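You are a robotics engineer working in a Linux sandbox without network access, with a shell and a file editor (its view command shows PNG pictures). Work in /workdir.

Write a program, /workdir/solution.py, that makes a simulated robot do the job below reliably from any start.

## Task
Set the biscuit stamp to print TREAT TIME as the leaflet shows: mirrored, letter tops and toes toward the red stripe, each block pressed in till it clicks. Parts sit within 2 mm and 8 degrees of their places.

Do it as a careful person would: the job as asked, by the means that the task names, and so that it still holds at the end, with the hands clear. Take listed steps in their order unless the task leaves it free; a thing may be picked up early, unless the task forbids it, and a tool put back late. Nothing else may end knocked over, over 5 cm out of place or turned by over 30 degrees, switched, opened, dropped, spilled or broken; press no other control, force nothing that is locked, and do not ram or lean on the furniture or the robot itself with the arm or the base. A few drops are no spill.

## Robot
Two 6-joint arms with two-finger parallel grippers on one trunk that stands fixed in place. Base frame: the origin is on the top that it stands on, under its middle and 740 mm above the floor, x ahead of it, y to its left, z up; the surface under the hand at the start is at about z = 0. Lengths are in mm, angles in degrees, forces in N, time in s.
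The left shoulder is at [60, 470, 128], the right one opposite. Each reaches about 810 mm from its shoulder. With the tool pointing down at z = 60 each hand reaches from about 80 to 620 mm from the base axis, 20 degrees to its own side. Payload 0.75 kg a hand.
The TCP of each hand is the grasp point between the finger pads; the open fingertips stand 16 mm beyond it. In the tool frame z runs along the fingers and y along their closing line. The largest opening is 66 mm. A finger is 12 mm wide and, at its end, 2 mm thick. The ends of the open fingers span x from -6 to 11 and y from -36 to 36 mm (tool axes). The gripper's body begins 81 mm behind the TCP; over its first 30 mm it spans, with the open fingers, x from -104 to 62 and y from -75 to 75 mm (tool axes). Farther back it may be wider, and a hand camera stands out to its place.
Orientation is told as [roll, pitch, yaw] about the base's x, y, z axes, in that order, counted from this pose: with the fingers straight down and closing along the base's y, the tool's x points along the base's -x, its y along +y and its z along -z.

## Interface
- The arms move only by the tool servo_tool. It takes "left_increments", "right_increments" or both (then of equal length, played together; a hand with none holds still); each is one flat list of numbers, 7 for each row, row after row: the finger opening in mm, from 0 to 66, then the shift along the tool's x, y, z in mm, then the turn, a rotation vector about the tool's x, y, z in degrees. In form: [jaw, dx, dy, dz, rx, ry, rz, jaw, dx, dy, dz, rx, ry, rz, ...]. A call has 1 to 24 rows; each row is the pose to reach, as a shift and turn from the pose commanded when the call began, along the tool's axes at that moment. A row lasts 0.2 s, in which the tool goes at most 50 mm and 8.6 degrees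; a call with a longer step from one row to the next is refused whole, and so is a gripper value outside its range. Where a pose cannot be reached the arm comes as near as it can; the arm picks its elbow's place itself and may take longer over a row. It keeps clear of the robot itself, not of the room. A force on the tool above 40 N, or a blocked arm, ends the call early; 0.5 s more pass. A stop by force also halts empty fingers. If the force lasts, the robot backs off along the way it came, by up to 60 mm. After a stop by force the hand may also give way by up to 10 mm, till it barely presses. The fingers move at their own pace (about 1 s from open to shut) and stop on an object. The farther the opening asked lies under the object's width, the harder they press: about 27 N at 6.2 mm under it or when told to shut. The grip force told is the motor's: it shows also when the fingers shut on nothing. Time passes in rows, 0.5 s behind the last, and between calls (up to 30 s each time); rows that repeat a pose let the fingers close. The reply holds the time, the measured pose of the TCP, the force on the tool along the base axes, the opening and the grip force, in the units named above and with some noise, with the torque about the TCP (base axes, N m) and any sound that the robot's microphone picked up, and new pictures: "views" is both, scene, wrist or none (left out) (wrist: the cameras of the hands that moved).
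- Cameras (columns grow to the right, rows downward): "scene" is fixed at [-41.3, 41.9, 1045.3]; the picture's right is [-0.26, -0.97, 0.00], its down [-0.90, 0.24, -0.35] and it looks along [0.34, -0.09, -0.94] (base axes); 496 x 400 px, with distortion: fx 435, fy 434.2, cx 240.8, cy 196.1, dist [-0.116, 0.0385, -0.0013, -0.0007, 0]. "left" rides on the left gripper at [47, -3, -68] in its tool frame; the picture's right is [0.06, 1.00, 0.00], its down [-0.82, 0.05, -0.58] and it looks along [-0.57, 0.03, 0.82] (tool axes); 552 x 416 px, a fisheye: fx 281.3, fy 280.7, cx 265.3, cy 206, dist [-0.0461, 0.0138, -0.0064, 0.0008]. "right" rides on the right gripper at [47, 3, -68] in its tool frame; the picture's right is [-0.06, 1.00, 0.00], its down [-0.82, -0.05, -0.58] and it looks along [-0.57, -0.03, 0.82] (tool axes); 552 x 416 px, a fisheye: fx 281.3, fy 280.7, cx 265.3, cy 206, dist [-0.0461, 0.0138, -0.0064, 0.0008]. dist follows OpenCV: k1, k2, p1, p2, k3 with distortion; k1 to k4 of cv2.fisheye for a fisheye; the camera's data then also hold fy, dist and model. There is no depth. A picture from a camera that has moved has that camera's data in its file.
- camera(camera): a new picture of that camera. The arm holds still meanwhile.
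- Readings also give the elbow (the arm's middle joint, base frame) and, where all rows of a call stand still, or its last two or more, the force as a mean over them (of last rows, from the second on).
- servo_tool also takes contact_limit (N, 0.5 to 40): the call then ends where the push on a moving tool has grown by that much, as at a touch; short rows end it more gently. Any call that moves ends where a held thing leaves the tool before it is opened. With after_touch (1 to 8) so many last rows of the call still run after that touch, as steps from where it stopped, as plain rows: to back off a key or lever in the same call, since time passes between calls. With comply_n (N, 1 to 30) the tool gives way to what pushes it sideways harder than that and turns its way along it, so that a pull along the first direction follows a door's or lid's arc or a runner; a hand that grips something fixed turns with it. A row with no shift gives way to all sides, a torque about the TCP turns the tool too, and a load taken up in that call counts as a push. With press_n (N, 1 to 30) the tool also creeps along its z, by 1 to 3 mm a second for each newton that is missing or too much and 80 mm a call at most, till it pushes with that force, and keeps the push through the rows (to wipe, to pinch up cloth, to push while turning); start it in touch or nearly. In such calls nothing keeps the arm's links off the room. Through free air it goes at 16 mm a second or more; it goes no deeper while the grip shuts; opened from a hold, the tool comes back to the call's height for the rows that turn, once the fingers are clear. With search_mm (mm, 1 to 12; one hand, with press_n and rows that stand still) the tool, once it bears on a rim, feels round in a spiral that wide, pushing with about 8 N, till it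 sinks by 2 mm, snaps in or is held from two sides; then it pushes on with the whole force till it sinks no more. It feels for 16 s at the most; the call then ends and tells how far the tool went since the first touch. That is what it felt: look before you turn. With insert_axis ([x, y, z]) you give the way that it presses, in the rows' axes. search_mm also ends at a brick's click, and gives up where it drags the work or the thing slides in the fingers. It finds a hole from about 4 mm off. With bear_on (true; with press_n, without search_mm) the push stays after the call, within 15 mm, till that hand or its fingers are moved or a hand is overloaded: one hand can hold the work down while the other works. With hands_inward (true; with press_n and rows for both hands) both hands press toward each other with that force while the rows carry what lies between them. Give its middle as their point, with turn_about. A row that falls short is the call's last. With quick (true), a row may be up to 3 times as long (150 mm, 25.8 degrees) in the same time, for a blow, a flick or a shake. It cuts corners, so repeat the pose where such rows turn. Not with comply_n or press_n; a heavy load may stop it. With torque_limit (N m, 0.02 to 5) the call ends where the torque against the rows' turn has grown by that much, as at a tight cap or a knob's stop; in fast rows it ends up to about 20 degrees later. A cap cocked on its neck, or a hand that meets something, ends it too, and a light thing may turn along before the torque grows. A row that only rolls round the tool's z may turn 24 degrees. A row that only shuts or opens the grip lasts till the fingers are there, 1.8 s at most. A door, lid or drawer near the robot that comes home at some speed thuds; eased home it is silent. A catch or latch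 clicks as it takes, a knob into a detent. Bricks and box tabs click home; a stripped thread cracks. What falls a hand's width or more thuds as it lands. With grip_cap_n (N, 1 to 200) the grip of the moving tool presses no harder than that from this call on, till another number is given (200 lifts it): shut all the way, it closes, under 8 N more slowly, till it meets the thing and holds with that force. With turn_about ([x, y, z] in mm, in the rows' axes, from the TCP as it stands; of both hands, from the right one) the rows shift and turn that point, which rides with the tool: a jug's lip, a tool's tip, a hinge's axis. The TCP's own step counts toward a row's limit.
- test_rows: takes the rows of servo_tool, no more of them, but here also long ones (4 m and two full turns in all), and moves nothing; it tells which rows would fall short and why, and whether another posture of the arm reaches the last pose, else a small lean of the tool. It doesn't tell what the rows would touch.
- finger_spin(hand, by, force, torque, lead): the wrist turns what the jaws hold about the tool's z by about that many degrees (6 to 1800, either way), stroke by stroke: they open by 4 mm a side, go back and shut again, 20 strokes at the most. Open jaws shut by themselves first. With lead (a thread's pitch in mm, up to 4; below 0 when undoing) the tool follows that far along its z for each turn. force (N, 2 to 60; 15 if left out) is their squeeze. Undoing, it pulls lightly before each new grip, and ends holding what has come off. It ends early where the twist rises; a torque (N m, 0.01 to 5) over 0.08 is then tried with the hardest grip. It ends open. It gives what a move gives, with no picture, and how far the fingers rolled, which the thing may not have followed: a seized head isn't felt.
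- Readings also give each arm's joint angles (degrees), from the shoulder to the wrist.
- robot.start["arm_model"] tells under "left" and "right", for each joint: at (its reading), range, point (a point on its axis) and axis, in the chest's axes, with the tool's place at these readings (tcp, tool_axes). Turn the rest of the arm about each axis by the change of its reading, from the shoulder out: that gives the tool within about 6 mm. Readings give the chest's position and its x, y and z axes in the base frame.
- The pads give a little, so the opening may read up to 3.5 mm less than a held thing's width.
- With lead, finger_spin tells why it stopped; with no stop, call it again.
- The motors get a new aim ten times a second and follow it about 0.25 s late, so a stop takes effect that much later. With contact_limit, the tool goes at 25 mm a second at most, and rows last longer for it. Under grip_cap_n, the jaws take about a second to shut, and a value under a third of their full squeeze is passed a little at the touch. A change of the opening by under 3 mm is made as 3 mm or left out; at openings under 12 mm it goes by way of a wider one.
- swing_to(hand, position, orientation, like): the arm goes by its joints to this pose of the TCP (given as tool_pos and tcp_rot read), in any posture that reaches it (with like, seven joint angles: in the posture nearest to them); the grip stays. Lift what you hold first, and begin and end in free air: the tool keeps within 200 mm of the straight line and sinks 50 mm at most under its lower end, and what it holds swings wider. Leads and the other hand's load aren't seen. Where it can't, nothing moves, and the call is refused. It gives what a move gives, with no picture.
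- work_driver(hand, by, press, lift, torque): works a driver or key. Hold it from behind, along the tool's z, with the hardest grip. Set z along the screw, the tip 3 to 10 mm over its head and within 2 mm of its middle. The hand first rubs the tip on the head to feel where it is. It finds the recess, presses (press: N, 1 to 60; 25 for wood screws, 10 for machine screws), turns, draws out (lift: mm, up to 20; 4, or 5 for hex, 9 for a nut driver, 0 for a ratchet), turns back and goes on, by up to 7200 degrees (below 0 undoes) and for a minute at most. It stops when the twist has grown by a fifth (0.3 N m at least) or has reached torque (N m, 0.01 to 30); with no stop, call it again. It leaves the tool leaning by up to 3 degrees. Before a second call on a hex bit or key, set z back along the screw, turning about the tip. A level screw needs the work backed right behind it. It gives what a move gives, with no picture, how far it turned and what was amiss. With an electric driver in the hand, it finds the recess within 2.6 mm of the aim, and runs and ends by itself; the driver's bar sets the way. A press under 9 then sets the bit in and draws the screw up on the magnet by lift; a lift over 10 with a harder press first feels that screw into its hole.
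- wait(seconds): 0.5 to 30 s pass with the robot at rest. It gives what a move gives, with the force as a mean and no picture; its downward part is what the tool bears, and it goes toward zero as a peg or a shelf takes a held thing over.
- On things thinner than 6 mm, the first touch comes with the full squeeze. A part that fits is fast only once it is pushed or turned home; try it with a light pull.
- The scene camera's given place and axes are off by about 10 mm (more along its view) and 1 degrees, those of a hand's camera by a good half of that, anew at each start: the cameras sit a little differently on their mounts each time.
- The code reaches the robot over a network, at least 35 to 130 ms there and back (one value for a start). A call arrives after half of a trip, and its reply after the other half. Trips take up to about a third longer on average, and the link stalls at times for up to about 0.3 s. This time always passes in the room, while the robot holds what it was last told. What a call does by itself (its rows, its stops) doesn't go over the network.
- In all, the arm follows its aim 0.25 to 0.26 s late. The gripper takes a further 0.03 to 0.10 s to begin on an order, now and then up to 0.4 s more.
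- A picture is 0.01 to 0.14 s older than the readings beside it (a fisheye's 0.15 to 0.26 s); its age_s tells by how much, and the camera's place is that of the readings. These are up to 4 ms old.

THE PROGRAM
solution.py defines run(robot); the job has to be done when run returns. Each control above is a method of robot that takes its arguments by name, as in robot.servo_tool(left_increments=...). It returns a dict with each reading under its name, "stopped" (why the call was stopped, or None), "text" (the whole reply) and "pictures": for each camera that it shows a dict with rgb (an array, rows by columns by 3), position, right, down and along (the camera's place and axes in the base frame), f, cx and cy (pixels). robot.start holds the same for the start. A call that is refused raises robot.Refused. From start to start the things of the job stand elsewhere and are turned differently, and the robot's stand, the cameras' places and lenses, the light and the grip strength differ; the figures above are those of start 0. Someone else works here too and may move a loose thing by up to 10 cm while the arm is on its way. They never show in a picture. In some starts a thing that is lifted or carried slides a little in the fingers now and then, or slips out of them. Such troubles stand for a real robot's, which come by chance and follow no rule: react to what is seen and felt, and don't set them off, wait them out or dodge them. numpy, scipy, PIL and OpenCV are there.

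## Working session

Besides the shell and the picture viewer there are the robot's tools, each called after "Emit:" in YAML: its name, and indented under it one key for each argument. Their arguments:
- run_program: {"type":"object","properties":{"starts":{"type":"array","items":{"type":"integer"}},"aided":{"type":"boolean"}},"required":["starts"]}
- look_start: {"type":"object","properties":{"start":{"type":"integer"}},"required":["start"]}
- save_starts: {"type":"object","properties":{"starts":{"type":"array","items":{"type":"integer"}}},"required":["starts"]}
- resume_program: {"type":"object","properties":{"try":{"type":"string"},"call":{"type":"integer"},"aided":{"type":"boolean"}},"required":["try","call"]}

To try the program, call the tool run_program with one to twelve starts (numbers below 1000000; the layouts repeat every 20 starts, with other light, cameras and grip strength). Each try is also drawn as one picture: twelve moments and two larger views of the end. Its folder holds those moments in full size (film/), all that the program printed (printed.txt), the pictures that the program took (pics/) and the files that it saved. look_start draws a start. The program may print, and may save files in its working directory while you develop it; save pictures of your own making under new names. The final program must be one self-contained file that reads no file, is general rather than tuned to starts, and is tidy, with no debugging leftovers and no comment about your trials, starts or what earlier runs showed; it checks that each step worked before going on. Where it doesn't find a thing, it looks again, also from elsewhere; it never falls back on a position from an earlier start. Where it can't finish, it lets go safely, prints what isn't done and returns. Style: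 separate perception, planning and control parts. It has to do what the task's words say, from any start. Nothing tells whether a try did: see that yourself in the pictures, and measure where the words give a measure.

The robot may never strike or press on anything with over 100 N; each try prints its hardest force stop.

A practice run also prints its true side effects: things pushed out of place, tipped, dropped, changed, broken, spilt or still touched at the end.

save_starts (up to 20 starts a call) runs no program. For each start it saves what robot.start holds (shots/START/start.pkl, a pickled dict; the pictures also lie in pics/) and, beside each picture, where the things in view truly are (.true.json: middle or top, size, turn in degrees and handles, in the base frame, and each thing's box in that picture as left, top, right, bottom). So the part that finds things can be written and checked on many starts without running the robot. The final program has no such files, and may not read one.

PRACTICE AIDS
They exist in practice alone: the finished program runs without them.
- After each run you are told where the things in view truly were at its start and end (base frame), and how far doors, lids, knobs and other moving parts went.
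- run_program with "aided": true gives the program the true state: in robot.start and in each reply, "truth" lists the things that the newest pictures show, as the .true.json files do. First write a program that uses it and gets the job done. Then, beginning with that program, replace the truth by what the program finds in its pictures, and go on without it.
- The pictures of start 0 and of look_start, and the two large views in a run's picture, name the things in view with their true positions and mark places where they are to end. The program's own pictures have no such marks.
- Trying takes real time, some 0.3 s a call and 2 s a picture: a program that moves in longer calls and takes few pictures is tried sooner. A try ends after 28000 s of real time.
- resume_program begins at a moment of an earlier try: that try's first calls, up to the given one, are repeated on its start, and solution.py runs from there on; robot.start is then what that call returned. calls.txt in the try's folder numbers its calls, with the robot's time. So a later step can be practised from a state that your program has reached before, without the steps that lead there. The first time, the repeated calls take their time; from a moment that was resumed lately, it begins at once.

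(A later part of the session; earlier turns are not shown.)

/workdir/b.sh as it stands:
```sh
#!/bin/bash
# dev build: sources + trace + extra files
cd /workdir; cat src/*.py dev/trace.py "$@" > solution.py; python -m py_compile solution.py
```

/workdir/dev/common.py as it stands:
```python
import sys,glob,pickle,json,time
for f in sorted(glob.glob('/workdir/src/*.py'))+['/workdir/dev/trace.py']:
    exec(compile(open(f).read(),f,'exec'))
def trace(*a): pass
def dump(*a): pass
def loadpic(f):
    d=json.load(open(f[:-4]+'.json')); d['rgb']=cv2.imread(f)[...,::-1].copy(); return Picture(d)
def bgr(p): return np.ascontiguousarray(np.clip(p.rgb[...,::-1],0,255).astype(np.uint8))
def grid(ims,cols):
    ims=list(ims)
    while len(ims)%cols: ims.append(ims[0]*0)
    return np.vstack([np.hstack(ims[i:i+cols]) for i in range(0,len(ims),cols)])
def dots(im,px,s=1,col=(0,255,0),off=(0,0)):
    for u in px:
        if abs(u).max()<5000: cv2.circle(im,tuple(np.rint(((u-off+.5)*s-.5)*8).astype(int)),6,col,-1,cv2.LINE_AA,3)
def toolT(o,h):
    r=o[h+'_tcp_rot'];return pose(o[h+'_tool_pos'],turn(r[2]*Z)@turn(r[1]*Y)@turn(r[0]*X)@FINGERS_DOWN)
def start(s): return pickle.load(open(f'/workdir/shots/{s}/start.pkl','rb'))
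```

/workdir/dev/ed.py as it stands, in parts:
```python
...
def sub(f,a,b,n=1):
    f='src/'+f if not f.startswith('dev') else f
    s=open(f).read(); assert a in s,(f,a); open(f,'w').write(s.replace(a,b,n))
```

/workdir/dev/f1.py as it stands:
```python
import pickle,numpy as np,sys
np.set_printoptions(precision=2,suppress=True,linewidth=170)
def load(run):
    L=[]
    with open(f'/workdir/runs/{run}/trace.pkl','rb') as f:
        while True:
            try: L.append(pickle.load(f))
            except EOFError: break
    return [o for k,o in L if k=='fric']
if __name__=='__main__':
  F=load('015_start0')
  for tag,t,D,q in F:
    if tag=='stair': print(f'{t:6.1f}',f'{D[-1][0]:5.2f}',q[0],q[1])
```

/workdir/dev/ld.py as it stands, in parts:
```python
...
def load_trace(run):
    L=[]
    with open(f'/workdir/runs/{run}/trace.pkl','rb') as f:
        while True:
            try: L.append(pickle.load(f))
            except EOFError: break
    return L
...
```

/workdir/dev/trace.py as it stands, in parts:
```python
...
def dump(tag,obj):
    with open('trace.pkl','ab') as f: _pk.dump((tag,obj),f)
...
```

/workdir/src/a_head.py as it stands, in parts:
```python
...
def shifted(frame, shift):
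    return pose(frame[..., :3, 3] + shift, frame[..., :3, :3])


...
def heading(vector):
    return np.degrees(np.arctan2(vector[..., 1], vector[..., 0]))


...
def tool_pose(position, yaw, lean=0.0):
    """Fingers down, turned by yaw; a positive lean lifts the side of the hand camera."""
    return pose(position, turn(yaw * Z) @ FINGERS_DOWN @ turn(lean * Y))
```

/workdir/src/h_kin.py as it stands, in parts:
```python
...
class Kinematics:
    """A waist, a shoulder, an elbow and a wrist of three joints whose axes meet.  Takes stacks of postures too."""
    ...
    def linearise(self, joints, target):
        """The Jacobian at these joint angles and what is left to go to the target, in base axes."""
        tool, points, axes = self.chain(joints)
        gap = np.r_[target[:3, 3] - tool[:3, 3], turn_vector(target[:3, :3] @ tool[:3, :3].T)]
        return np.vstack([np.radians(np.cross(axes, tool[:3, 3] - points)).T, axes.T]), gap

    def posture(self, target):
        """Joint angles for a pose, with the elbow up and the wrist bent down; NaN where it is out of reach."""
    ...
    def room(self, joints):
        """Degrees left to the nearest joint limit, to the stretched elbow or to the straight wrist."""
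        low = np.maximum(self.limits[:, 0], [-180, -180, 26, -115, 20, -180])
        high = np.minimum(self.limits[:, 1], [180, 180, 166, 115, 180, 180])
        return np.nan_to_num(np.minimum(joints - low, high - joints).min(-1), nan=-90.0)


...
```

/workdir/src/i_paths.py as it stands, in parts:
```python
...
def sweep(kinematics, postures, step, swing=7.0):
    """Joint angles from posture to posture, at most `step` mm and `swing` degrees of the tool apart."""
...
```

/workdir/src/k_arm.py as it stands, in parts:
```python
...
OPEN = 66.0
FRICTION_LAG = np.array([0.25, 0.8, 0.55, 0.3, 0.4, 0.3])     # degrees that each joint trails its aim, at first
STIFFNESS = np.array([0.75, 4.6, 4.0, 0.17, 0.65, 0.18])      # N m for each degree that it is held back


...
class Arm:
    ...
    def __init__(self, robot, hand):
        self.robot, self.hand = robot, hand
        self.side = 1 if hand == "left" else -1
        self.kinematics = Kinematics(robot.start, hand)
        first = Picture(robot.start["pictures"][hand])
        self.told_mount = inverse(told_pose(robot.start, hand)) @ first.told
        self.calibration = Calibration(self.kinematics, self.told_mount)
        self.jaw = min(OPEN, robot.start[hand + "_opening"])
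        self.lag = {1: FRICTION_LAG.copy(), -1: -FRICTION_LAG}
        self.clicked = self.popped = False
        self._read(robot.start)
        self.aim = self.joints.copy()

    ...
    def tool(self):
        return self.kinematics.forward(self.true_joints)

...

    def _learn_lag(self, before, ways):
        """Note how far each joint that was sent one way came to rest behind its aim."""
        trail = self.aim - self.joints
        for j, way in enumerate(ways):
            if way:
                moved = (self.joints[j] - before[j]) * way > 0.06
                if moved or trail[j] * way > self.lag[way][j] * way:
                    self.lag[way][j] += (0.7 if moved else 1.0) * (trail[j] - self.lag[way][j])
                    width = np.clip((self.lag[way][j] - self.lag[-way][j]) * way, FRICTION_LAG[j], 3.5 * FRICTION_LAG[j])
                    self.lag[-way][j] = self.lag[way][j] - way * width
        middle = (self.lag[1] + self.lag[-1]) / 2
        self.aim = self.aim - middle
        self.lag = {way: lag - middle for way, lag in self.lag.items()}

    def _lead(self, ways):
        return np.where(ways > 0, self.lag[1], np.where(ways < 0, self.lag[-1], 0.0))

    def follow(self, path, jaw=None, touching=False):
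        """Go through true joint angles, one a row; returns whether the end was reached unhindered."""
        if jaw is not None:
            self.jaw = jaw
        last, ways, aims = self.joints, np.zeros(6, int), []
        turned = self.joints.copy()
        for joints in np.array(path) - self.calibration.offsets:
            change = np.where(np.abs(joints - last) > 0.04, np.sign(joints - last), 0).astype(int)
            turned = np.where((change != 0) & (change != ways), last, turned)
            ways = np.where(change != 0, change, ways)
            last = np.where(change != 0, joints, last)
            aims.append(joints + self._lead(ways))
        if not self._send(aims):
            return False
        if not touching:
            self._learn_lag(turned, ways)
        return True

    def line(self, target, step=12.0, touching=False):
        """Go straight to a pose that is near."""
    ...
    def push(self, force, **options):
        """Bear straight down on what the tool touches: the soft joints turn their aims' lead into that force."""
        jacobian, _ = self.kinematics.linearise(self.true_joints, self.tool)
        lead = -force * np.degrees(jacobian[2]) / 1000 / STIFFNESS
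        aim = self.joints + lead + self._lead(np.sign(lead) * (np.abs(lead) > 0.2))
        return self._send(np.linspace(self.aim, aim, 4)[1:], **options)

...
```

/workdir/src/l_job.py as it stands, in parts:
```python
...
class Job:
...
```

```bash
cd /workdir && cat > dev/f3.py <<'E'
exec(open('dev/ld.py').read())
exec(open('dev/f1.py').read().split("if __name__")[0])
for run,s in(('015_start0',0),('015_start4',4)):
  F=load(run)
  for a,h in enumerate(('left','right')):
    k=Kinematics(start(s),h); side=1-2*a
    T=tool_pose([260,120*side,150],-90*side,0); q0=k.posture(T); J,_=k.linearise(q0,T)
    if s==0: print(q0); print(J)
    for tags in (('dither18','dither25'),):
        e=np.array([q[a]-D[-1] for tag,t,D,q in F if tag in tags]); e-=e.mean(0)
        print(run,h,tags,'cart',(e@J.T).std(0),'indep',np.sqrt((J**2)@e.var(0)))
    # stair residual
    S=[(D[-1][0],q[a]) for tag,t,D,q in F if tag=='stair']; aim=np.array([x for x,_ in S]); q=np.array([x for _,x in S])
    e=q-aim[:,None]
    seg=np.r_[28:60]; e=e[seg]-e[seg].mean(0)
    print('  stair cart',(e@J.T).std(0),'indep',np.sqrt((J**2)@e.var(0)),'autocorr',[(e[:-n]*e[n:]).mean(0)/e.var(0) for n in(1,2)])
E
python dev/f3.py
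```

```text
[ 60.26   9.87  92.37  -0.03  77.79 -29.81]
[[-6.11  0.19 -2.28 -2.96 -1.73  0.  ]
 [-3.49 -0.33  3.99 -1.69  3.03 -0.  ]
 [-0.   -7.04 -5.12 -0.    0.   -0.  ]
 [ 0.    0.87  0.87 -0.49  0.87 -0.  ]
 [ 0.    0.5   0.5   0.85  0.5  -0.  ]
 [-1.    0.   -0.    0.21  0.    1.  ]]
015_start0 left ('dither18', 'dither25') cart [0.74 0.75 1.08 0.16 0.11 0.11] indep [0.79 0.86 1.36 0.22 0.14 0.16]
  stair cart [0.51 0.58 0.88 0.18 0.1  0.06] indep [0.79 0.69 0.95 0.18 0.14 0.17] autocorr [array([ 0.67,  0.58,  0.59,  0.19, -0.11,  0.73]), array([ 0.53,  0.23,  0.39,  0.12, -0.27,  0.55])]
[ 60.26   9.83  92.45  -0.02  77.77 -29.75]
[[-6.11  0.19 -2.28 -2.96 -1.73  0.  ]
 [ 3.49  0.33 -3.99  1.69 -3.03 -0.  ]
 [ 0.   -7.03 -5.12 -0.    0.    0.  ]
 [ 0.   -0.87 -0.87  0.48 -0.87  0.  ]
 [ 0.    0.5   0.5   0.85  0.5  -0.  ]
 [ 1.    0.   -0.   -0.21 -0.   -1.  ]]
015_start0 right ('dither18', 'dither25') cart [0.64 0.78 1.01 0.15 0.09 0.13] indep [0.72 0.77 1.35 0.21 0.13 0.16]
  stair cart [0.57 0.6  0.88 0.18 0.13 0.11] indep [0.75 0.8  1.28 0.22 0.14 0.18] autocorr [array([ 0.47,  0.72,  0.71, -0.16,  0.44,  0.44]), array([ 0.18,  0.47,  0.52, -0.01,  0.06,  0.03])]
015_start4 left ('dither18', 'dither25') cart [0.99 0.95 1.64 0.21 0.15 0.12] indep [1.03 1.21 1.97 0.32 0.2  0.21]
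  stair cart [0.71 0.59 0.85 0.16 0.16 0.08] indep [0.77 0.76 1.   0.2  0.15 0.13] autocorr [array([0.53, 0.5 , 0.56, 0.  , 0.19, 0.5 ]), array([ 0.37,  0.24,  0.25, -0.3 , -0.11,  0.36])]
015_start4 right ('dither18', 'dither25') cart [0.88 0.98 1.44 0.2  0.13 0.14] indep [0.94 1.22 1.65 0.3  0.19 0.18]
  stair cart [0.52 0.56 0.61 0.17 0.13 0.15] indep [0.71 0.75 1.02 0.2  0.14 0.2 ] autocorr [array([0.2 , 0.59, 0.67, 0.15, 0.46, 0.83]), array([ 0.03,  0.43,  0.5 , -0.11,  0.26,  0.74])]
```

```bash
cd /workdir && cat > dev/plot.py <<'E'
import cv2,numpy as np
def plot(series,w=520,h=200,title='',ylim=None):
    im=np.full((h,w,3),255,np.uint8)
    xs=np.concatenate([np.asarray(s[0],float) for s in series]); ys=np.concatenate([np.asarray(s[1],float) for s in series])
    x0,x1=xs.min(),xs.max(); y0,y1=ylim or (ys.min(),ys.max())
    P=lambda x,y:(int(40+(x-x0)/(x1-x0+1e-9)*(w-50)),int(h-15-(y-y0)/(y1-y0+1e-9)*(h-30)))
    for y in np.linspace(y0,y1,5): cv2.line(im,P(x0,y),P(x1,y),(220,220,220)); cv2.putText(im,f'{y:.2f}',(0,P(x0,y)[1]+4),0,.35,(0,0,0))
    for x in np.linspace(x0,x1,5): cv2.putText(im,f'{x:.1f}',(P(x,y0)[0]-12,h-2),0,.35,(0,0,0))
    cols=[(255,0,0),(0,0,255),(0,160,0),(200,0,200),(0,160,200),(0,0,0)]
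    for i,s in enumerate(series):
        pts=[P(x,y) for x,y in zip(s[0],s[1])]
        if len(s)<3:
            for a,b in zip(pts,pts[1:]): cv2.line(im,a,b,cols[i%6],1,cv2.LINE_AA)
        for a in pts: cv2.circle(im,a,2,cols[i%6],-1)
    cv2.putText(im,title,(45,12),0,.42,(0,0,0)); return im
E
cat > dev/f4.py <<'E'
exec(open('dev/ld.py').read()); exec(open('dev/plot.py').read())
exec(open('dev/f1.py').read().split("if __name__")[0])
ims=[]
F=load('015_start0')
for j in range(6):
  for run,a in(('015_start0',0),('015_start0',1),('015_start4',0)):
    F=load(run)
    S=[(D[-1][0],q[a]) for tag,t,D,q in F if tag=='stair']; aim=np.array([x for x,_ in S]); q=np.array([x for _,x in S])
    e=q-aim[:,None]
    ims.append(plot([(aim[:20],e[:20,j]),(aim[19:60],e[19:60,j]),(aim[59:],e[59:,j])],480,170,f'{run} {a} q{j+1}'))
cv2.imwrite('v/f.png',grid(ims,3))
E
python dev/f4.py
```

```text
(no output)
```

View /workdir/v/f.png

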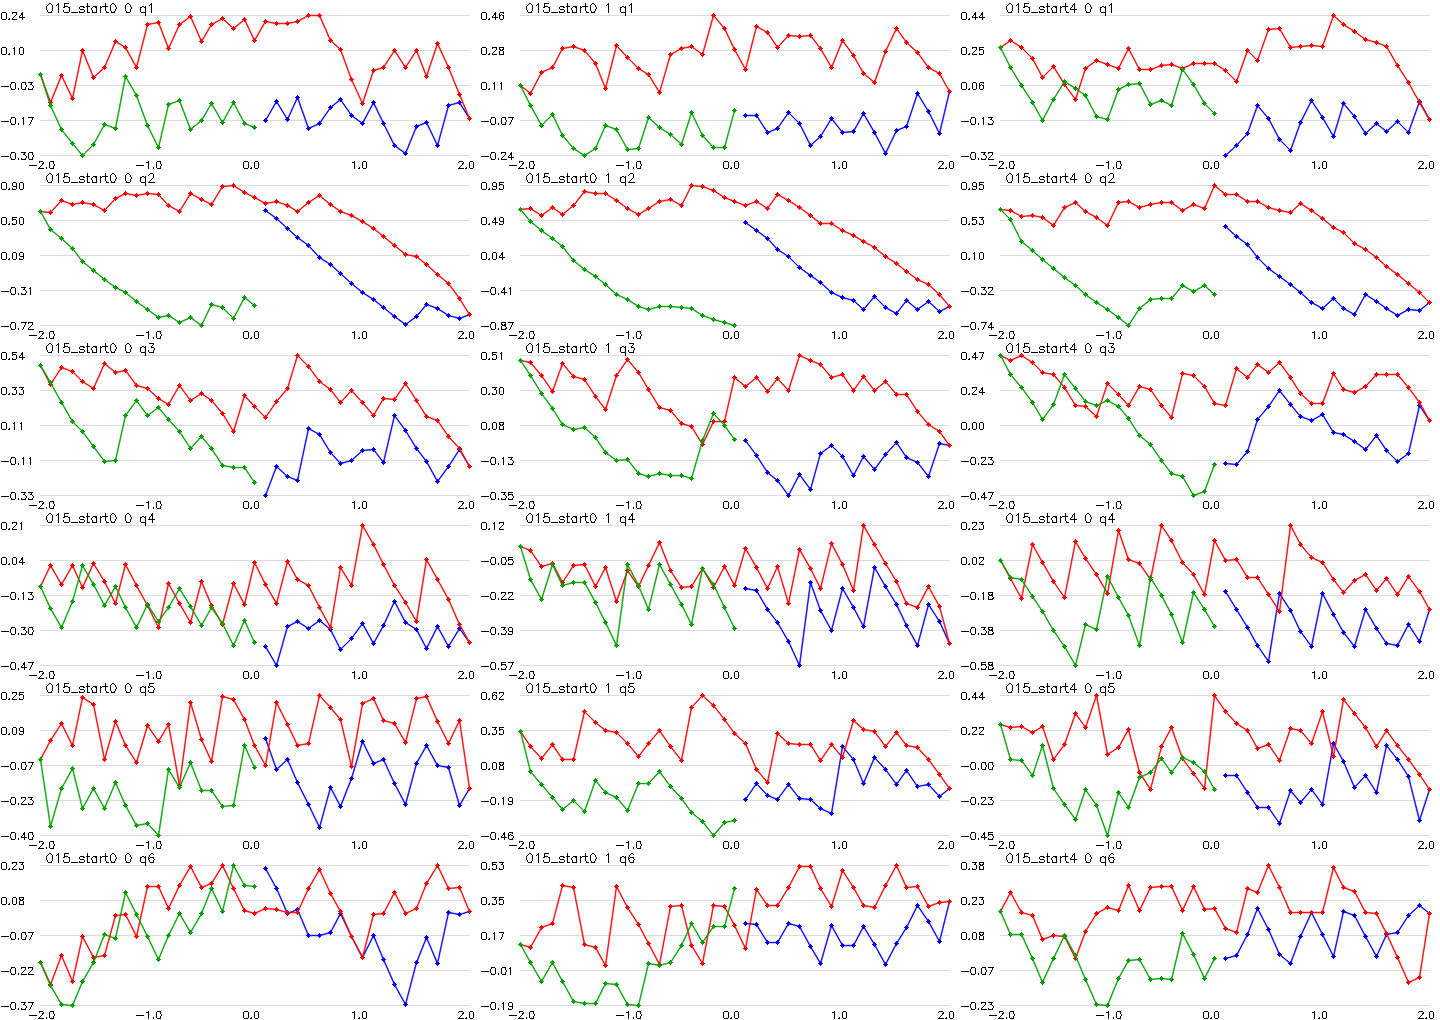

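```bash
cd /workdir && python dev/ins.py 013_start0 013_start1 013_start2 013_start4 | cut -c1-330
```

```text
t0 191 r  28(-1.4,+0.2) 28(-1.3,+0.2) 24(-0.3,+0.8) 25(+1.3,-0.1) 17(+0.3,+0.9) 20(-0.5,-0.6) 20(+0.8,+1.8) 18(+0.2,-0.4) 11(-0.8,-0.2) 10(-0.0,-0.5) 5(-0.2,+0.6)F15 S-2(+0.3,-0.4)
t0 284 r  27(-1.1,+1.4) 26(-1.0,+1.3) 21(+1.4,-1.9) 25(+0.4,+0.1) 22(-1.7,+0.1) 17(+0.2,+0.2) 11(-0.0,+0.4) 6(-0.4,+0.6)F15 S-0(+0.2,+0.2)
t0 352 l  30(-0.3,-0.0) 30(-0.4,-0.0) 26(-1.2,-0.8) 27(+0.8,-0.2) 20(+1.1,-0.1) 19(+0.1,-0.6) 9(-0.3,+0.5) 2(+0.6,-0.3) 2(+0.4,-0.5)F19 0(+0.2,-0.3)F30
t0 411 r  33(-1.7,-1.9) 27(-0.4,+1.0) 26(+1.9,-0.4) 16(+0.9,+0.5) 18(+0.4,+3.0) 21(+0.6,-1.7) 14(+1.7,+0.4) 18(+2.2,+0.7) 9(-0.3,-1.4) 9(+0.3,+0.4) 4(-0.2,-0.9)F10 S-3(-0.5,-0.1)
t0 549 r  30(-0.2,-1.4) 25(+0.8,-0.5) 29(-1.1,+0.9) 19(-0.0,-1.1) 18(+0.3,+0.1) 11(-0.6,+0.6) 11(-0.7,+0.3) 9(+0.7,-0.7) 9(-0.1,-0.7) 11(+0.2,+0.2) 1(-0.8,+0.0) 0(-0.5,-0.2)F18
t0 625 r  31(-0.5,+1.7) 31(-0.8,+1.8) 25(-0.2,-0.4) 17(+0.5,-0.0) 18(-0.6,-1.2) 19(+0.1,+0.2) 12(-0.6,+0.9) 11(-0.5,+0.8) 10(+0.3,+0.0) 3(-0.3,+0.1)F12 3(-0.2,-0.0)F19 2(+0.4,-0.2)F30
t0 707 l  28(-0.7,+0.7) 28(-0.6,+0.9) 28(+0.3,+0.4) 19(+0.8,-0.2) 18(-0.6,-0.9) 18(-0.6,+0.3) 19(+0.8,-0.4) 20(-1.7,-0.1) 9(+1.0,-0.4) 10(+0.3,-0.6) 10(+0.9,+0.1) 10(-0.7,-0.7) 11(+0.7,+0.5) 8(+1.2,+2.2)F15 S2(-0.1,-1.7) 1(-0.7,-1.6)F18
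t0 801 r  29(+0.9,-0.9) 26(-0.8,+0.3) 29(-0.4,-0.0) 19(+1.3,+0.4) 17(+0.7,-0.1) 20(-0.8,-0.0) 18(+0.8,-0.6) 20(-1.9,+1.5) 15(-1.5,+1.9)F14 S1(+1.2,+0.2)
t0 887 l  31(+1.6,-0.3) 26(-0.5,+1.5) 29(-1.0,-1.2) 20(+0.3,+0.8) 18(-0.6,-0.6) 20(+0.2,+1.0) 19(+0.7,+0.3) 19(-1.2,+0.4) 10(+1.0,+0.0) 10(-0.2,-0.5) 2(+1.8,+0.3) 0(+2.2,-0.3)F17
t0 969 r  30(-1.2,-0.1) 27(-0.3,+0.2) 19(+0.4,-0.1) 10(+0.3,+0.9) 10(+0.5,-0.3) 1(-0.5,-0.1) 0(-0.5,-0.4)F17
t1 221 l  32(-0.2,-0.0) 31(+0.0,-0.2) 27(+0.2,-0.1) 18(-0.7,+1.4) 19(+1.3,-0.4) 18(-0.4,+0.7) 20(+0.0,-0.2) 10(-0.7,+1.0) 10(-0.1,+0.0) 5(+0.4,+0.7)F10 S1(-0.8,-0.2) 1(-0.7,-0.2) -1(-0.5,-0.2)F23
t1 297 r  29(+1.2,+0.6) 26(+0.6,+0.4) 27(+0.2,-0.3) 18(-0.0,+0.7) 21(+0.2,-0.4) 20(-1.0,+0.9) 18(+0.4,-0.5) 20(-0.2,-0.3) 9(+0.0,-0.4) 1(-0.0,+0.2) -0(-0.0,+0.0)F18
t1 425 r  29(+1.6,-0.1) 27(-0.1,+0.3) 18(+0.5,+0.3) 19(+0.9,+0.1) 19(+0.5,+0.3) 11(-0.0,-0.9) 10(-0.8,+0.2) 10(-0.3,+0.5) 1(+0.3,-0.6) 0(+0.5,-0.6)F20 -0(+0.5,-0.4)F30
t1 498 r  32(-0.3,+0.7) 24(+1.3,+0.2) 29(-0.7,+0.5) 17(-0.0,-0.3) 9(+0.7,+0.3) 12(-0.2,-0.1) 10(+0.3,+0.6) 10(-0.3,+0.4) 6(-0.4,+0.2)F17 S1(+1.4,+0.3) 1(+1.6,+0.3)F21 -0(+1.8,-0.1)F30
t1 579 r  30(+1.9,+2.2) 29(+2.0,+2.2) 28(+1.0,-0.0) 26(+0.0,-0.9) 19(-0.1,-0.3) 10(-0.4,+0.5) 11(-1.3,-0.9) 8(+1.3,-1.4) 10(+0.4,-1.0) 11(-1.4,+1.2) 5(-2.3,+1.0)F17 S-1(-1.7,+0.1)
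t1 840 l  29(-3.5,+1.4) 25(-2.0,+0.3) 32(+1.5,-0.8) 20(-0.1,+0.4) 11(+1.2,+1.0) 11(-0.9,-0.2) 11(-0.7,-0.1) 11(+1.9,+0.9) 10(+0.0,+0.1) 7(+2.3,+1.0)F16 S7(-0.2,-0.7)F12 7(-0.1,-0.7) S6(+3.6,+5.3) 7(+3.8,+5.2)
t1 910 l  28(-4.2,-0.8) 24(-0.3,+0.3) 27(+1.1,+0.8) 17(+0.3,+0.3) 20(-0.7,+0.0) 19(+0.3,+0.3) 10(-0.4,+0.0) 7(+0.5,+0.5)F13 S-2(-6.0,-5.8) -16(-11.0,-9.0)F13 -16(-11.1,-9.0)F32 -17(-11.4,-9.1)F39 -19(-12.6,-9.2) -19(-12.5,-9.2) -19(-12.6,-9.2) -19(-12.8,-9.3)
t1 1064 l  29(+1.0,+0.1) 28(-0.5,+1.1) 25(+0.7,-0.8) 17(-0.2,+0.6) 19(-0.8,-0.6) 19(+0.2,-0.2) 7(+1.0,+0.2) 8(-0.6,-0.4) 11(+1.3,+1.8) 10(-0.8,-0.1) 10(-0.1,-0.3) 0(+0.4,+0.3) 0(+0.4,+0.3)F18
t1 1144 r  27(+2.9,-1.4) 27(+2.5,-1.3) 27(-0.2,+0.2) 19(+1.2,+0.4) 19(+0.2,+0.2) 15(-2.0,+1.1)F15 S0(+1.7,-0.2)
t1 1223 r  29(-0.9,+0.2) 29(-0.7,+0.7) 24(+1.3,-0.5) 21(-0.3,+1.0) 19(-0.1,+0.5) 7(+0.6,-0.4) 11(+0.1,+1.0) 9(-0.8,+0.4) 9(+1.1,-0.6) 10(-0.7,+0.4) 6(+0.4,+0.0)F11 S1(-0.1,+0.2) 2(+0.9,+0.4) 1(+1.0,+0.3)F18 -0(+0.7,+0.3)F23
t1 1318 l  31(+1.1,-0.5) 31(+1.0,-0.5) 27(-0.8,+0.1) 30(+2.2,+0.1) 20(-1.2,+1.7) 19(+0.6,-0.0) 10(+0.2,-0.3) 1(+0.3,+0.1) 0(+0.3,+0.2)F19 -1(+0.4,+0.1)F28
t1 1375 r  28(+2.6,-0.9) 26(+1.2,-0.5) 26(+0.2,+0.1) 19(+0.1,+0.4) 10(-0.5,+0.1) 6(-0.3,+0.8)F17 S-0(+0.9,+0.5)
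t2 240 r  26(+0.0,-1.2) 23(+0.1,+1.1) 27(+0.3,+0.1) 17(+1.1,+2.0) 20(+0.1,+1.1) 19(-1.3,-0.6) 19(+1.2,+0.7) 19(-1.6,+0.2) 10(+0.1,-0.4) 1(-0.2,+0.6) 0(-0.4,+0.1)F20
t2 304 l  28(+1.5,-0.5) 28(+0.2,+0.8) 26(-1.2,-0.6) 19(+0.2,+0.8) 19(-1.2,-0.6) 19(+1.2,+1.5) 19(-0.3,+0.5) 11(+0.1,-0.0) 1(+1.3,+0.2) -1(+0.5,-0.3)F16 -2(+0.8,-0.3)F26
t2 394 l  29(+2.3,-0.7) 28(-0.3,+2.0) 26(-1.1,+0.5) 18(-0.3,-0.2) 10(+0.2,+0.8) 10(-0.8,+0.2) 10(-0.6,+0.2) 13(+1.7,-0.0) 11(-0.7,+0.7) 1(+0.4,+0.1) -0(+0.4,+0.0)F16
t2 448 l  26(+1.4,+0.4) 25(-0.1,-0.6) 20(+0.6,-0.1) 16(-1.7,-0.8) 21(+1.7,+1.0) 18(-0.4,+0.2) 10(+0.9,+0.6) 11(-1.3,-0.0) 9(+0.7,+0.8) 11(-0.7,+0.2) 8(-0.3,+0.2) 5(+0.8,+0.6) S1(-0.1,-0.1) 0(-0.2,-0.5)F20 -1(+0.1,-0.3)F28
t2 529 l  29(-0.6,+1.3) 26(-0.7,-0.9) 26(+0.8,-0.2) 20(+1.5,+0.3) 17(-1.0,-0.6) 19(+0.2,+0.3) 11(+1.5,+0.5) 10(-0.3,-0.1) 6(+0.6,+0.1)F16 S0(-0.6,-0.4)
t2 645 r  29(-0.1,-0.5) 26(+1.1,-0.0) 26(-0.4,+0.4) 19(+0.0,+0.4) 11(+0.2,+0.3) 1(-1.2,+0.2) 0(-1.2,+0.2)F19
t2 714 l  30(+0.3,-0.8) 26(+0.2,+0.6) 17(-0.0,-0.7) 19(+0.4,+0.5) 20(-0.5,-0.8) 18(+0.3,+1.0) 19(+0.3,+0.3) 12(+0.7,-0.0) 11(+0.9,+0.6) 10(-0.5,-1.1) 10(+0.3,-0.7) 11(+0.1,+0.6) 1(+0.3,+0.2) 1(+0.1,+0.1)F20 -0(+0.1,-0.2)F28
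t2 887 r  29(+1.3,-0.3) 28(+1.5,-0.5) 25(+0.3,-0.2) 26(+0.2,-0.3) 18(+0.1,+0.1) 9(-0.2,+0.2) 1(+0.5,+0.2) -1(+0.8,+0.2)F20
t2 944 l  28(+2.6,+0.7) 29(+0.1,-0.3) 20(-0.1,+0.0) 13(-0.2,-0.0)F13 13(+0.1,+0.1)F13 12(+0.3,+0.2)F16 12(+0.4,+0.3)F16 13(+0.6,+0.3)F19 3(+3.0,+0.5)F21 2(+3.0,+0.3)F26 1(+2.8,+0.5)F37 1(+2.7,+0.8)
t4 217 r  28(+0.6,+0.6) 28(-0.1,-0.1) 19(-0.5,+0.1) 9(+0.6,+1.0) 9(+0.0,-0.9) 10(+0.6,+0.0) 11(-1.3,+0.1) 6(+2.8,-0.4) 1(-0.1,-0.1) -0(-0.0,+0.1)F17 -1(-0.1,+0.1)F26
t4 276 r  30(+0.7,+0.5) 27(-0.5,-0.5) 27(+0.1,-0.1) 19(+0.6,-0.3) 19(+0.0,-0.0) 9(-0.6,+0.2) 10(+0.9,-0.8) 10(-0.8,+0.7) 10(-0.4,+0.5) 10(+0.9,-1.5) 1(-0.5,+0.1) -0(-0.3,+0.1)F20
t4 335 r  28(-3.5,-0.1) 17(+0.2,+0.2) 28(-1.4,+0.8) 17(+0.3,-0.9) 19(+0.9,+0.2) 19(-1.4,-0.3) 19(+0.3,-1.1) 19(+0.2,+0.9) 11(+1.4,+0.8) 8(+1.6,+0.4) 10(+2.3,-0.3) 11(-0.8,+0.7) 10(+0.3,-0.4) 2(-0.1,+0.2) -1(-0.1,-0.2)F15 -2(-0.4,+0.1)F28
t4 453 l  29(-0.2,-2.5) 27(-0.4,-0.4) 16(-1.3,-0.4) 21(+1.0,+0.1) 17(+0.6,+0.3) 20(+0.9,+0.3) 21(+1.8,+0.6) 10(+0.6,+0.4) 10(-0.0,+0.2) 7(+1.4,+1.2)F14 S0(-1.4,-0.3)
t4 512 l  28(+1.0,-3.6) 29(+0.0,+0.7) 22(+0.7,-0.5) 16(-0.6,+2.7) 20(-0.1,+1.1) 13(-1.5,-0.2) 20(-0.8,-0.4) 17(-1.7,+0.7) 13(-0.4,+0.1) 13(-0.4,+0.2) 10(+0.1,+0.6) 10(-1.1,-1.3) 10(-0.8,+0.0) 7(+2.5,+1.8) S-0(-0.8,-0.2)
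t4 593 l  28(+3.2,+0.8) 25(-1.3,+0.6) 32(+2.8,+0.8) 20(-1.8,+0.8) 19(-0.5,-0.5) 19(-0.1,-0.5) 15(-0.6,-0.3) S0(+0.6,+0.3) -1(-0.3,+0.8)F23
t4 674 r  31(+0.2,-2.8) 24(-0.8,+2.0) 27(+0.3,-0.2) 18(-2.0,+1.7) 17(+1.4,+1.5) 20(-0.5,+1.1) 19(+0.6,-1.2) 19(+0.9,-0.3) 16(-2.1,+0.1)F12 S8(+1.3,-3.3) S8(+0.2,-2.1) S1(-0.1,-0.1)
t4 892 r  25(+1.8,-0.2) 24(-1.0,-2.0) 27(+1.2,-0.6) 20(-1.8,+1.0) 20(-0.8,-0.7) 19(-0.5,-0.4) 19(-0.5,-0.4) 20(+0.3,-0.5) 10(-0.6,+0.2) 10(+1.0,-0.8) 10(-0.4,+0.1) 5(-2.4,+1.4)F14 S-2(+4.5,-1.3)
t4 1048 r  28(-5.0,+1.4) 29(+0.1,+0.4) 20(+0.4,-0.4) 10(+0.5,+0.4) 10(+0.4,+0.0) 2(-1.0,-0.1) 1(-0.9,-0.2)F17
```

```bash
cd /workdir && cp -r src src_013 && cat dev/ed.py && cat > dev/e1.py <<'E'
exec(open('/workdir/dev/ed.py').read())
sub('k_arm.py','''FRICTION_LAG = np.array([0.25, 0.8, 0.55, 0.3, 0.4, 0.3])     # degrees that each joint trails its aim, at first
STIFFNESS = np.array([0.75, 4.6, 4.0, 0.17, 0.65, 0.18])      # N m for each degree that it is held back
''','''FRICTION_LAG = np.array([0.15, 0.65, 0.33, 0.12, 0.17, 0.12])     # degrees that each joint trails its aim
STIFFNESS = np.array([0.75, 4.6, 4.0, 0.17, 0.65, 0.18])          # N m for each degree that it is held back
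SHOULDER = 1
GAIN=0.6
''')
sub('k_arm.py','''        self.lag = {1: FRICTION_LAG.copy(), -1: -FRICTION_LAG}
''','')
s=open('/workdir/src/k_arm.py').read()
a=s.index('    def _learn_lag'); b=s.index('    def follow')
s=s[:a]+s[b:]
open('/workdir/src/k_arm.py','w').write(s)
sub('k_arm.py','''aims.append(joints + self._lead(ways))''','''aims.append(joints + ways * FRICTION_LAG)''')
sub('k_arm.py','''        if not touching:
            self._learn_lag(turned, ways)
''','''        if not touching:
            ways = np.where(np.abs(self.joints - turned) > 0.1, np.sign(self.joints - turned), ways)
            self.aim = self.aim - GAIN * (self.aim - self.joints - ways * FRICTION_LAG) * (ways != 0)
''')
sub('k_arm.py','''self._lead(np.sign(lead) * (np.abs(lead) > 0.2))''','''np.sign(lead) * (np.abs(lead) > 0.2) * FRICTION_LAG''')
E
python dev/e1.py; cat > dev/x_fine.py <<'E'
def settle_v(self,target,within,tries,mode):
    n=0
    for n in range(tries+1):
        jacobian, gap = self.kinematics.linearise(self.true_joints, target)
        if (np.linalg.norm(gap[:2]) < within and abs(gap[2]) < 1.3 and np.abs(gap[3:]).max() < 1.2) or n==tries: break
        if mode=='ls':
            weighted = jacobian.T / np.array([0.2, 0.2, 0.4, 0.5, 0.5, 0.3]) ** 2
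            step = np.linalg.solve(weighted @ jacobian + np.diag(1 / np.array([0.15, 0.15, 0.25, 1, 1, 1]) ** 2)/ (1 + np.linalg.norm(gap) ** 2), weighted @ gap)
        else:
            best=None; W=1/np.array([within*.7,within*.7,1.0,.8,.8,.8])
            for use in itertools.product((0,1),repeat=6):
                use=np.array(use,bool)
                if not use.any(): continue
                st=np.zeros(6); st[use]=np.linalg.lstsq(jacobian[:,use]*W[:,None],gap*W,rcond=None)[0]
                cost=(((gap-jacobian@st)*W)**2).sum()+(((jacobian*W[:,None])**2).sum(0)*(0.1 if mode=='sub' else 0.06)**2)[use].sum()
                if best is None or cost<best[0]: best=cost,st
            step=best[1]
        self.follow([self.true_joints+step])
    return n,gap
def run(robot):
    global GAIN
    job=Job(robot); rng=np.random.default_rng(1); A=job.arms
    for arm in A:
        q=arm.kinematics.posture(tool_pose([260,300*arm.side,200],90*arm.side*-1,0))
        arm.follow(sweep(arm.kinematics,[arm.joints,q],30)[1:])
    for i in range(18):
      for mode,g in(('ls',.6),('sub',.6),('sub2',.6),('sub',.3),('sub',.9)):
        GAIN=g; arm=A[i%2]; k=arm.kinematics
        T=tool_pose([260+rng.uniform(-20,20),arm.side*rng.uniform(60,120),105],rng.choice([-90,90]),0)
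        if k.room(k.posture(T))<10: T=tool_pose(T[:3,3],heading(T[:3,1])-90+180,0)
        far=k.posture(shifted(T,[rng.uniform(-80,80),arm.side*rng.uniform(0,150),50]))
        arm.follow(sweep(k,[arm.joints,far,k.posture(shifted(T,30*Z))],38)[1:])
        e0=k.linearise(arm.true_joints,shifted(T,30*Z))[1]
        arm.line(shifted(T,18*Z),5); e1=k.linearise(arm.true_joints,shifted(T,18*Z))[1]
        n1,g1=settle_v(arm,shifted(T,18*Z),0.6,8,mode)
        arm.line(shifted(T,9.5*Z),5); e2=k.linearise(arm.true_joints,shifted(T,9.5*Z))[1]
        n2,g2=settle_v(arm,shifted(T,9.5*Z),0.4,8,mode)
        J,_=k.linearise(arm.true_joints,T); p0=arm.tool[:3,3]; q0=arm.joints
        arm.follow([arm.true_joints+np.eye(6)[1]*-4/J[2,1]]); d=arm.tool[:3,3]-p0
        dump('fine',(mode,g,e0,e1,n1,g1,e2,n2,g2,d-J[:3,1]/J[2,1]*d[2]+Z*d[2],arm.joints-q0))
E
./b.sh dev/x_fine.py
```

```text
import os; os.chdir('/workdir')
def sub(f,a,b,n=1):
    f='src/'+f if not f.startswith('dev') else f
    s=open(f).read(); assert a in s,(f,a); open(f,'w').write(s.replace(a,b,n))
```

Emit:
run_program:
  starts: [0,4]

```text
start 0: the program ran to its end; ended at 1469 s after 1109 calls; force stops 0; side effects: none; picture: runs/016_start0/film.png
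truly, at the start (base frame, mm): type block middle [446.0, -52.0, 21.0], turned -149.0 degrees; type block middle [403.0, 10.0, 21.0], turned 113.0 degrees; type block middle [394.0, -268.0, 21.0], turned 1.0 degrees; type block middle [367.0, 103.0, 21.0], turned 33.0 degrees; type block middle [180.0, 254.0, 21.0], turned 111.0 degrees; type block middle [200.0, -301.0, 21.0], turned -86.0 degrees; type block middle [201.0, -91.0, 21.0], turned -170.0 degrees; type block middle [150.0, -158.0, 12.0], turned -176.0 degrees; type block middle [330.0, -329.0, 21.0], turned -27.0 degrees; type block middle [418.0, 92.0, 21.0], turned 159.0 degrees; type block middle [434.0, -153.0, 21.0], turned 45.0 degrees; type block middle [344.0, -29.0, 21.0], turned 177.0 degrees; stamp bar middle [283.0, -20.0, 28.0], turned -90.0 degrees; stamp parts board middle [335.0, -20.0, 10.0], turned -90.0 degrees; stamp leaflet middle [625.0, -243.0, 133.0], turned -88.0 degrees; carton leaflet middle [681.0, 310.0, 133.0], turned 90.0 degrees
truly, at the end (base frame, mm): type block middle [446.0, -52.0, 21.0], turned -149.0 degrees; type block middle [403.0, 10.0, 21.0], turned 113.0 degrees; type block middle [394.0, -268.0, 21.0], turned 1.0 degrees; type block middle [367.0, 103.0, 21.0], turned 33.0 degrees; type block middle [180.0, 254.0, 21.0], turned 111.0 degrees; type block middle [200.0, -301.0, 21.0], turned -86.0 degrees; type block middle [201.0, -91.0, 21.0], turned -170.0 degrees; type block middle [150.0, -158.0, 12.0], turned -176.0 degrees; type block middle [330.0, -329.0, 21.0], turned -27.0 degrees; type block middle [418.0, 92.0, 21.0], turned 159.0 degrees; type block middle [434.0, -153.0, 21.0], turned 45.0 degrees; type block middle [344.0, -29.0, 21.0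], turned 177.0 degrees; stamp bar middle [283.0, -20.0, 28.0], turned -90.0 degrees; stamp parts board middle [335.0, -20.0, 10.0], turned -90.0 degrees; stamp leaflet middle [625.0, -243.0, 133.0], turned -88.0 degrees

start 4: the program ran to its end; ended at 1495 s after 1160 calls; force stops 2, the hardest at 40 N; side effects: none; picture: runs/016_start4/film.png
truly, at the start (base frame, mm): type block middle [419.0, -80.0, 21.0], turned -44.0 degrees; type block middle [337.0, 137.0, 21.0], turned -35.0 degrees; type block middle [238.0, -373.0, 21.0], turned 174.0 degrees; type block middle [280.0, 89.0, 21.0], turned -160.0 degrees; type block middle [160.0, -168.0, 21.0], turned 26.0 degrees; type block middle [176.0, -372.0, 21.0], turned -54.0 degrees; type block middle [176.0, 33.0, 21.0], turned -113.0 degrees; type block middle [106.0, -287.0, 13.0], turned 160.0 degrees; type block middle [411.0, -310.0, 21.0], turned -14.0 degrees; type block middle [342.0, -96.0, 21.0], turned 95.0 degrees; type block middle [356.0, 29.0, 21.0], turned -140.0 degrees; type block middle [411.0, -124.0, 21.0], turned 76.0 degrees; stamp leaflet middle [572.0, -182.0, 133.0], turned -94.0 degrees; stamp parts board middle [285.0, -70.0, 10.0], turned -90.0 degrees; stamp bar middle [233.0, -70.0, 28.0], turned -90.0 degrees; carton leaflet middle [631.0, 260.0, 133.0], turned 90.0 degrees
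truly, at the end (base frame, mm): type block middle [419.0, -80.0, 21.0], turned -44.0 degrees; type block middle [337.0, 137.0, 21.0], turned -35.0 degrees; type block middle [238.0, -373.0, 21.0], turned 174.0 degrees; type block middle [280.0, 89.0, 21.0], turned -160.0 degrees; type block middle [160.0, -168.0, 21.0], turned 26.0 degrees; type block middle [176.0, -372.0, 21.0], turned -54.0 degrees; type block middle [176.0, 33.0, 21.0], turned -113.0 degrees; type block middle [106.0, -287.0, 13.0], turned 160.0 degrees; type block middle [411.0, -310.0, 21.0], turned -14.0 degrees; type block middle [342.0, -96.0, 21.0], turned 95.0 degrees; type block middle [356.0, 29.0, 21.0], turned -140.0 degrees; type block middle [411.0, -124.0, 21.0], turned 76.0 degrees; stamp bar middle [233.0, -70.0, 28.0], turned -90.0 degrees; stamp parts board middle [285.0, -70.0, 10.0], turned -90.0 degrees; stamp leaflet middle [572.0, -182.0, 133.0], turned -94.0 degrees; carton leaflet middle [631.0, 260.0, 133.0], turned 90.0 degrees
```

```bash
cd /workdir && cat > dev/f5.py <<'E'
exec(open('dev/ld.py').read())
R=[o for run in sys.argv[1:] for k,o in load_trace(run) if k=='fine']
rms=lambda a:np.sqrt(np.mean(np.array(a)**2,0))
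med=lambda a:np.median(np.abs(np.array(a)),0)*1.48
for key in sorted({r[:2] for r in R}):
    S=[r for r in R if r[:2]==key]
    c=lambda i:np.array([r[i] for r in S])
    print(key,len(S),'arrive',med(c(2))[:3],'at18',med(c(3))[:3],'n1',c(4).mean().round(1),'fail',(c(4)==8).sum(),'at9',med(c(6))[:3],'n2',c(7).mean().round(1),'fail',(c(7)==8).sum(),'left',rms(c(8)),'dip',rms(c(9)[:,:2]),c(9)[:,2].mean().round(1),c(9)[:,2].std().round(1),rms(c(10)))
E
python dev/f5.py 016_start0 016_start4; grep -a '!' runs/016_start4/out.txt
```

```text
('ls', 0.6) 36 arrive [4.25 3.44 3.78] at18 [1.53 1.2  1.86] n1 4.1 fail 11 at9 [0.94 1.24 1.2 ] n2 4.8 fail 11 left [ 2.48  3.39  0.75  0.41  0.89 29.54] dip [0.4  0.55] -3.1 1.8 [0.04 0.48 0.08 0.12 0.18 0.1 ]
('sub', 0.3) 36 arrive [2.1  2.19 2.12] at18 [1.21 1.17 1.65] n1 3.5 fail 8 at9 [0.84 1.05 1.2 ] n2 4.3 fail 10 left [2.63 2.07 7.56 0.4  0.43 0.57] dip [0.31 0.45] -3.2 1.8 [0.03 0.49 0.04 0.05 0.14 0.12]
('sub', 0.6) 36 arrive [3.24 2.27 3.05] at18 [1.63 2.05 1.83] n1 3.2 fail 8 at9 [0.82 1.08 1.62] n2 4.8 fail 14 left [2.62 5.36 6.69 0.48 0.52 0.27] dip [0.39 0.52] -2.9 1.5 [0.04 0.44 0.05 0.09 0.18 0.17]
('sub', 0.9) 36 arrive [2.37 1.53 1.66] at18 [1.4  1.72 1.36] n1 3.3 fail 5 at9 [0.98 1.26 1.18] n2 4.2 fail 12 left [6.45 4.35 8.15 0.45 0.31 6.1 ] dip [0.41 0.54] -3.3 1.8 [0.01 0.5  0.05 0.09 0.17 0.07]
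('sub2', 0.6) 36 arrive [3.   2.19 2.09] at18 [1.63 1.57 1.45] n1 4.1 fail 12 at9 [0.6  0.65 1.39] n2 3.8 fail 9 left [3.51 3.97 5.94 0.29 0.31 0.21] dip [0.35 0.4 ] -3.4 1.6 [0.05 0.49 0.09 0.09 0.16 0.1 ]
120    ! stopped in row 2 (right hand): the arm was blocked (hand on the other arm); the commanded pose is now the measured one None 
473    ! stopped in row 15 (right hand): the force on the tool passed its limit at 40 N (the readings are from after the stop) (hand on the other arm); the commanded pose is now the measured one None 
802    ! stopped in row 3 (right hand): the force on the tool passed its limit at 40 N (the readings are from after the stop) (hand on the other arm); the commanded pose is now the measured one None 
1200    ! stopped in row 10 (left hand): the arm was blocked; the commanded pose is now the measured one None 
```

```bash
cd /workdir && cat > dev/f5.py <<'E'
exec(open('dev/ld.py').read())
R=[]
for run in sys.argv[1:]:
    calls=[]
    for k,o in load_trace(run):
        if k=='call': calls.append(o)
        if k=='fine':
            bad=any(c['reply']['stopped'] or 'out of reach' in c['reply']['text'] or 'short' in c['reply']['text'] for c in calls)
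            if not bad: R.append(o+(calls,))
            calls=[]
rms=lambda a:np.sqrt(np.mean(np.array(a)**2,0))
med=lambda a:np.median(np.abs(np.array(a)),0)*1.48
for key in sorted({r[:2] for r in R}):
    S=[r for r in R if r[:2]==key]
    c=lambda i:np.array([r[i] for r in S])
    print(key,len(S),'arrive',med(c(2))[:3],'at18',med(c(3))[:3],'n1',c(4).mean().round(1),'fail',(c(4)==8).sum(),'at9',med(c(6))[:3],'n2',c(7).mean().round(1),'fail',(c(7)==8).sum(),'left',rms(c(8))[:3],'dip',rms(c(9)[:,:2]),c(9)[:,2].mean().round(1),c(9)[:,2].std().round(1),rms(c(10)))
n=0
for r in R:
    if r[0]=='sub2' and n<5:
        n+=1; print(r[:2],r[4],r[7],r[8])
        cs=r[-1]
        for a,b in zip(cs[-r[7]-2:],cs[-r[7]-1:]): print('   want',b['aims'][-1]-a['joints'],'got',b['joints']-a['joints'])
E
python dev/f5.py 016_start0 016_start4
```

```text
('ls', 0.6) 34 arrive [3.66 3.34 3.31] at18 [1.5  1.17 1.63] n1 3.9 fail 9 at9 [0.85 1.24 1.05] n2 4.6 fail 9 left [0.77 0.81 0.45] dip [0.41 0.5 ] -3.3 1.7 [0.04 0.49 0.08 0.11 0.17 0.1 ]
('sub', 0.3) 30 arrive [1.7  1.71 1.73] at18 [0.88 0.94 1.24] n1 2.7 fail 3 at9 [0.75 0.74 1.  ] n2 3.6 fail 4 left [2.06 1.08 0.88] dip [0.27 0.45] -3.5 1.6 [0.02 0.51 0.04 0.06 0.15 0.07]
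('sub', 0.6) 28 arrive [2.28 1.51 2.07] at18 [1.27 1.76 1.73] n1 2.5 fail 4 at9 [0.72 0.76 1.44] n2 4.3 fail 8 left [0.91 0.7  0.55] dip [0.37 0.56] -3.0 1.2 [0.04 0.44 0.05 0.08 0.19 0.19]
('sub', 0.9) 31 arrive [2.1  1.1  1.56] at18 [1.21 1.59 1.24] n1 2.8 fail 1 at9 [0.93 0.97 1.01] n2 3.6 fail 7 left [0.26 0.44 0.51] dip [0.44 0.58] -3.8 1.4 [0.01 0.54 0.05 0.1  0.19 0.08]
('sub2', 0.6) 31 arrive [1.86 2.05 1.92] at18 [1.36 1.11 1.16] n1 3.5 fail 7 at9 [0.57 0.61 0.87] n2 3.2 fail 5 left [0.36 0.49 0.53] dip [0.3  0.43] -3.8 1.2 [0.03 0.52 0.1  0.07 0.17 0.09]
('sub2', 0.6) 0 2 [ 0.28 -0.19 -0.17 -0.13 -0.13 -0.17]
   want [0.   0.   0.   0.27 0.33 0.  ] got [0.   0.   0.03 0.17 0.22 0.09]
   want [ 0.    0.    0.    0.   -0.29 -0.23] got [ 0.01 -0.   -0.01  0.   -0.02  0.08]
   want [0.   1.21 0.   0.   0.   0.  ] got [-0.    0.52 -0.    0.   -0.   -0.08]
('sub2', 0.6) 8 4 [-0.17 -0.08 -0.88 -0.48 -0.87  0.85]
   want [ 0.    1.24  0.    1.03  0.5  -1.23] got [ 0.02  0.2  -0.01  0.81  0.59 -0.18]
   want [ 0.    1.06  0.    0.   -0.41 -1.  ] got [-0.06  0.08  0.01  0.01 -0.18 -0.02]
   want [ 0.    0.97  0.    0.29 -0.24 -1.1 ] got [-0.03  0.13 -0.    0.02 -0.11 -0.08]
   want [ 0.    0.86  0.    0.33  0.   -1.06] got [-0.01  0.08 -0.    0.2   0.01 -0.09]
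   want [0.  1.2 0.  0.  0.  0. ] got [-0.07  0.19 -0.11  0.07 -0.02 -0.22]
('sub2', 0.6) 1 4 [-0.04 -0.09 -0.62  0.23 -0.01  0.  ]
   want [ 0.    0.    0.    0.36 -0.49  0.  ] got [-0.    0.05 -0.01 -0.   -0.38 -0.02]
   want [0.   0.   0.   0.36 0.   0.  ] got [-0.   -0.   -0.01  0.49 -0.   -0.11]
   want [ 0.    0.    0.   -0.37  0.25  0.22] got [ 0.    0.03 -0.07 -0.39  0.41  0.53]
   want [ 0.    0.    0.    0.26 -0.4  -0.54] got [ 0.01 -0.02 -0.14  0.1  -0.02 -0.4 ]
   want [0.   1.16 0.   0.   0.   0.  ] got [ 0.    0.53  0.02  0.01 -0.2  -0.  ]
('sub2', 0.6) 0 0 [-0.07 -0.37  0.57  0.22 -0.16  0.02]
   want [0.   1.19 0.   0.   0.   0.  ] got [ 0.01  0.26  0.49 -0.01 -0.59  0.03]
('sub2', 0.6) 1 2 [ 0.05  0.25  0.35 -0.12  0.12  0.09]
   want [ 0.   -0.84  0.    0.28  0.   -0.3 ] got [ 0.07 -0.02  0.05  0.12  0.07 -0.19]
   want [ 0.   -0.86  0.   -0.25 -0.33  0.25] got [ 0.11 -0.18  0.04 -0.31 -0.28  0.2 ]
   want [0.   1.19 0.   0.   0.   0.  ] got [-0.02  0.62 -0.02  0.06  0.18 -0.01]
```

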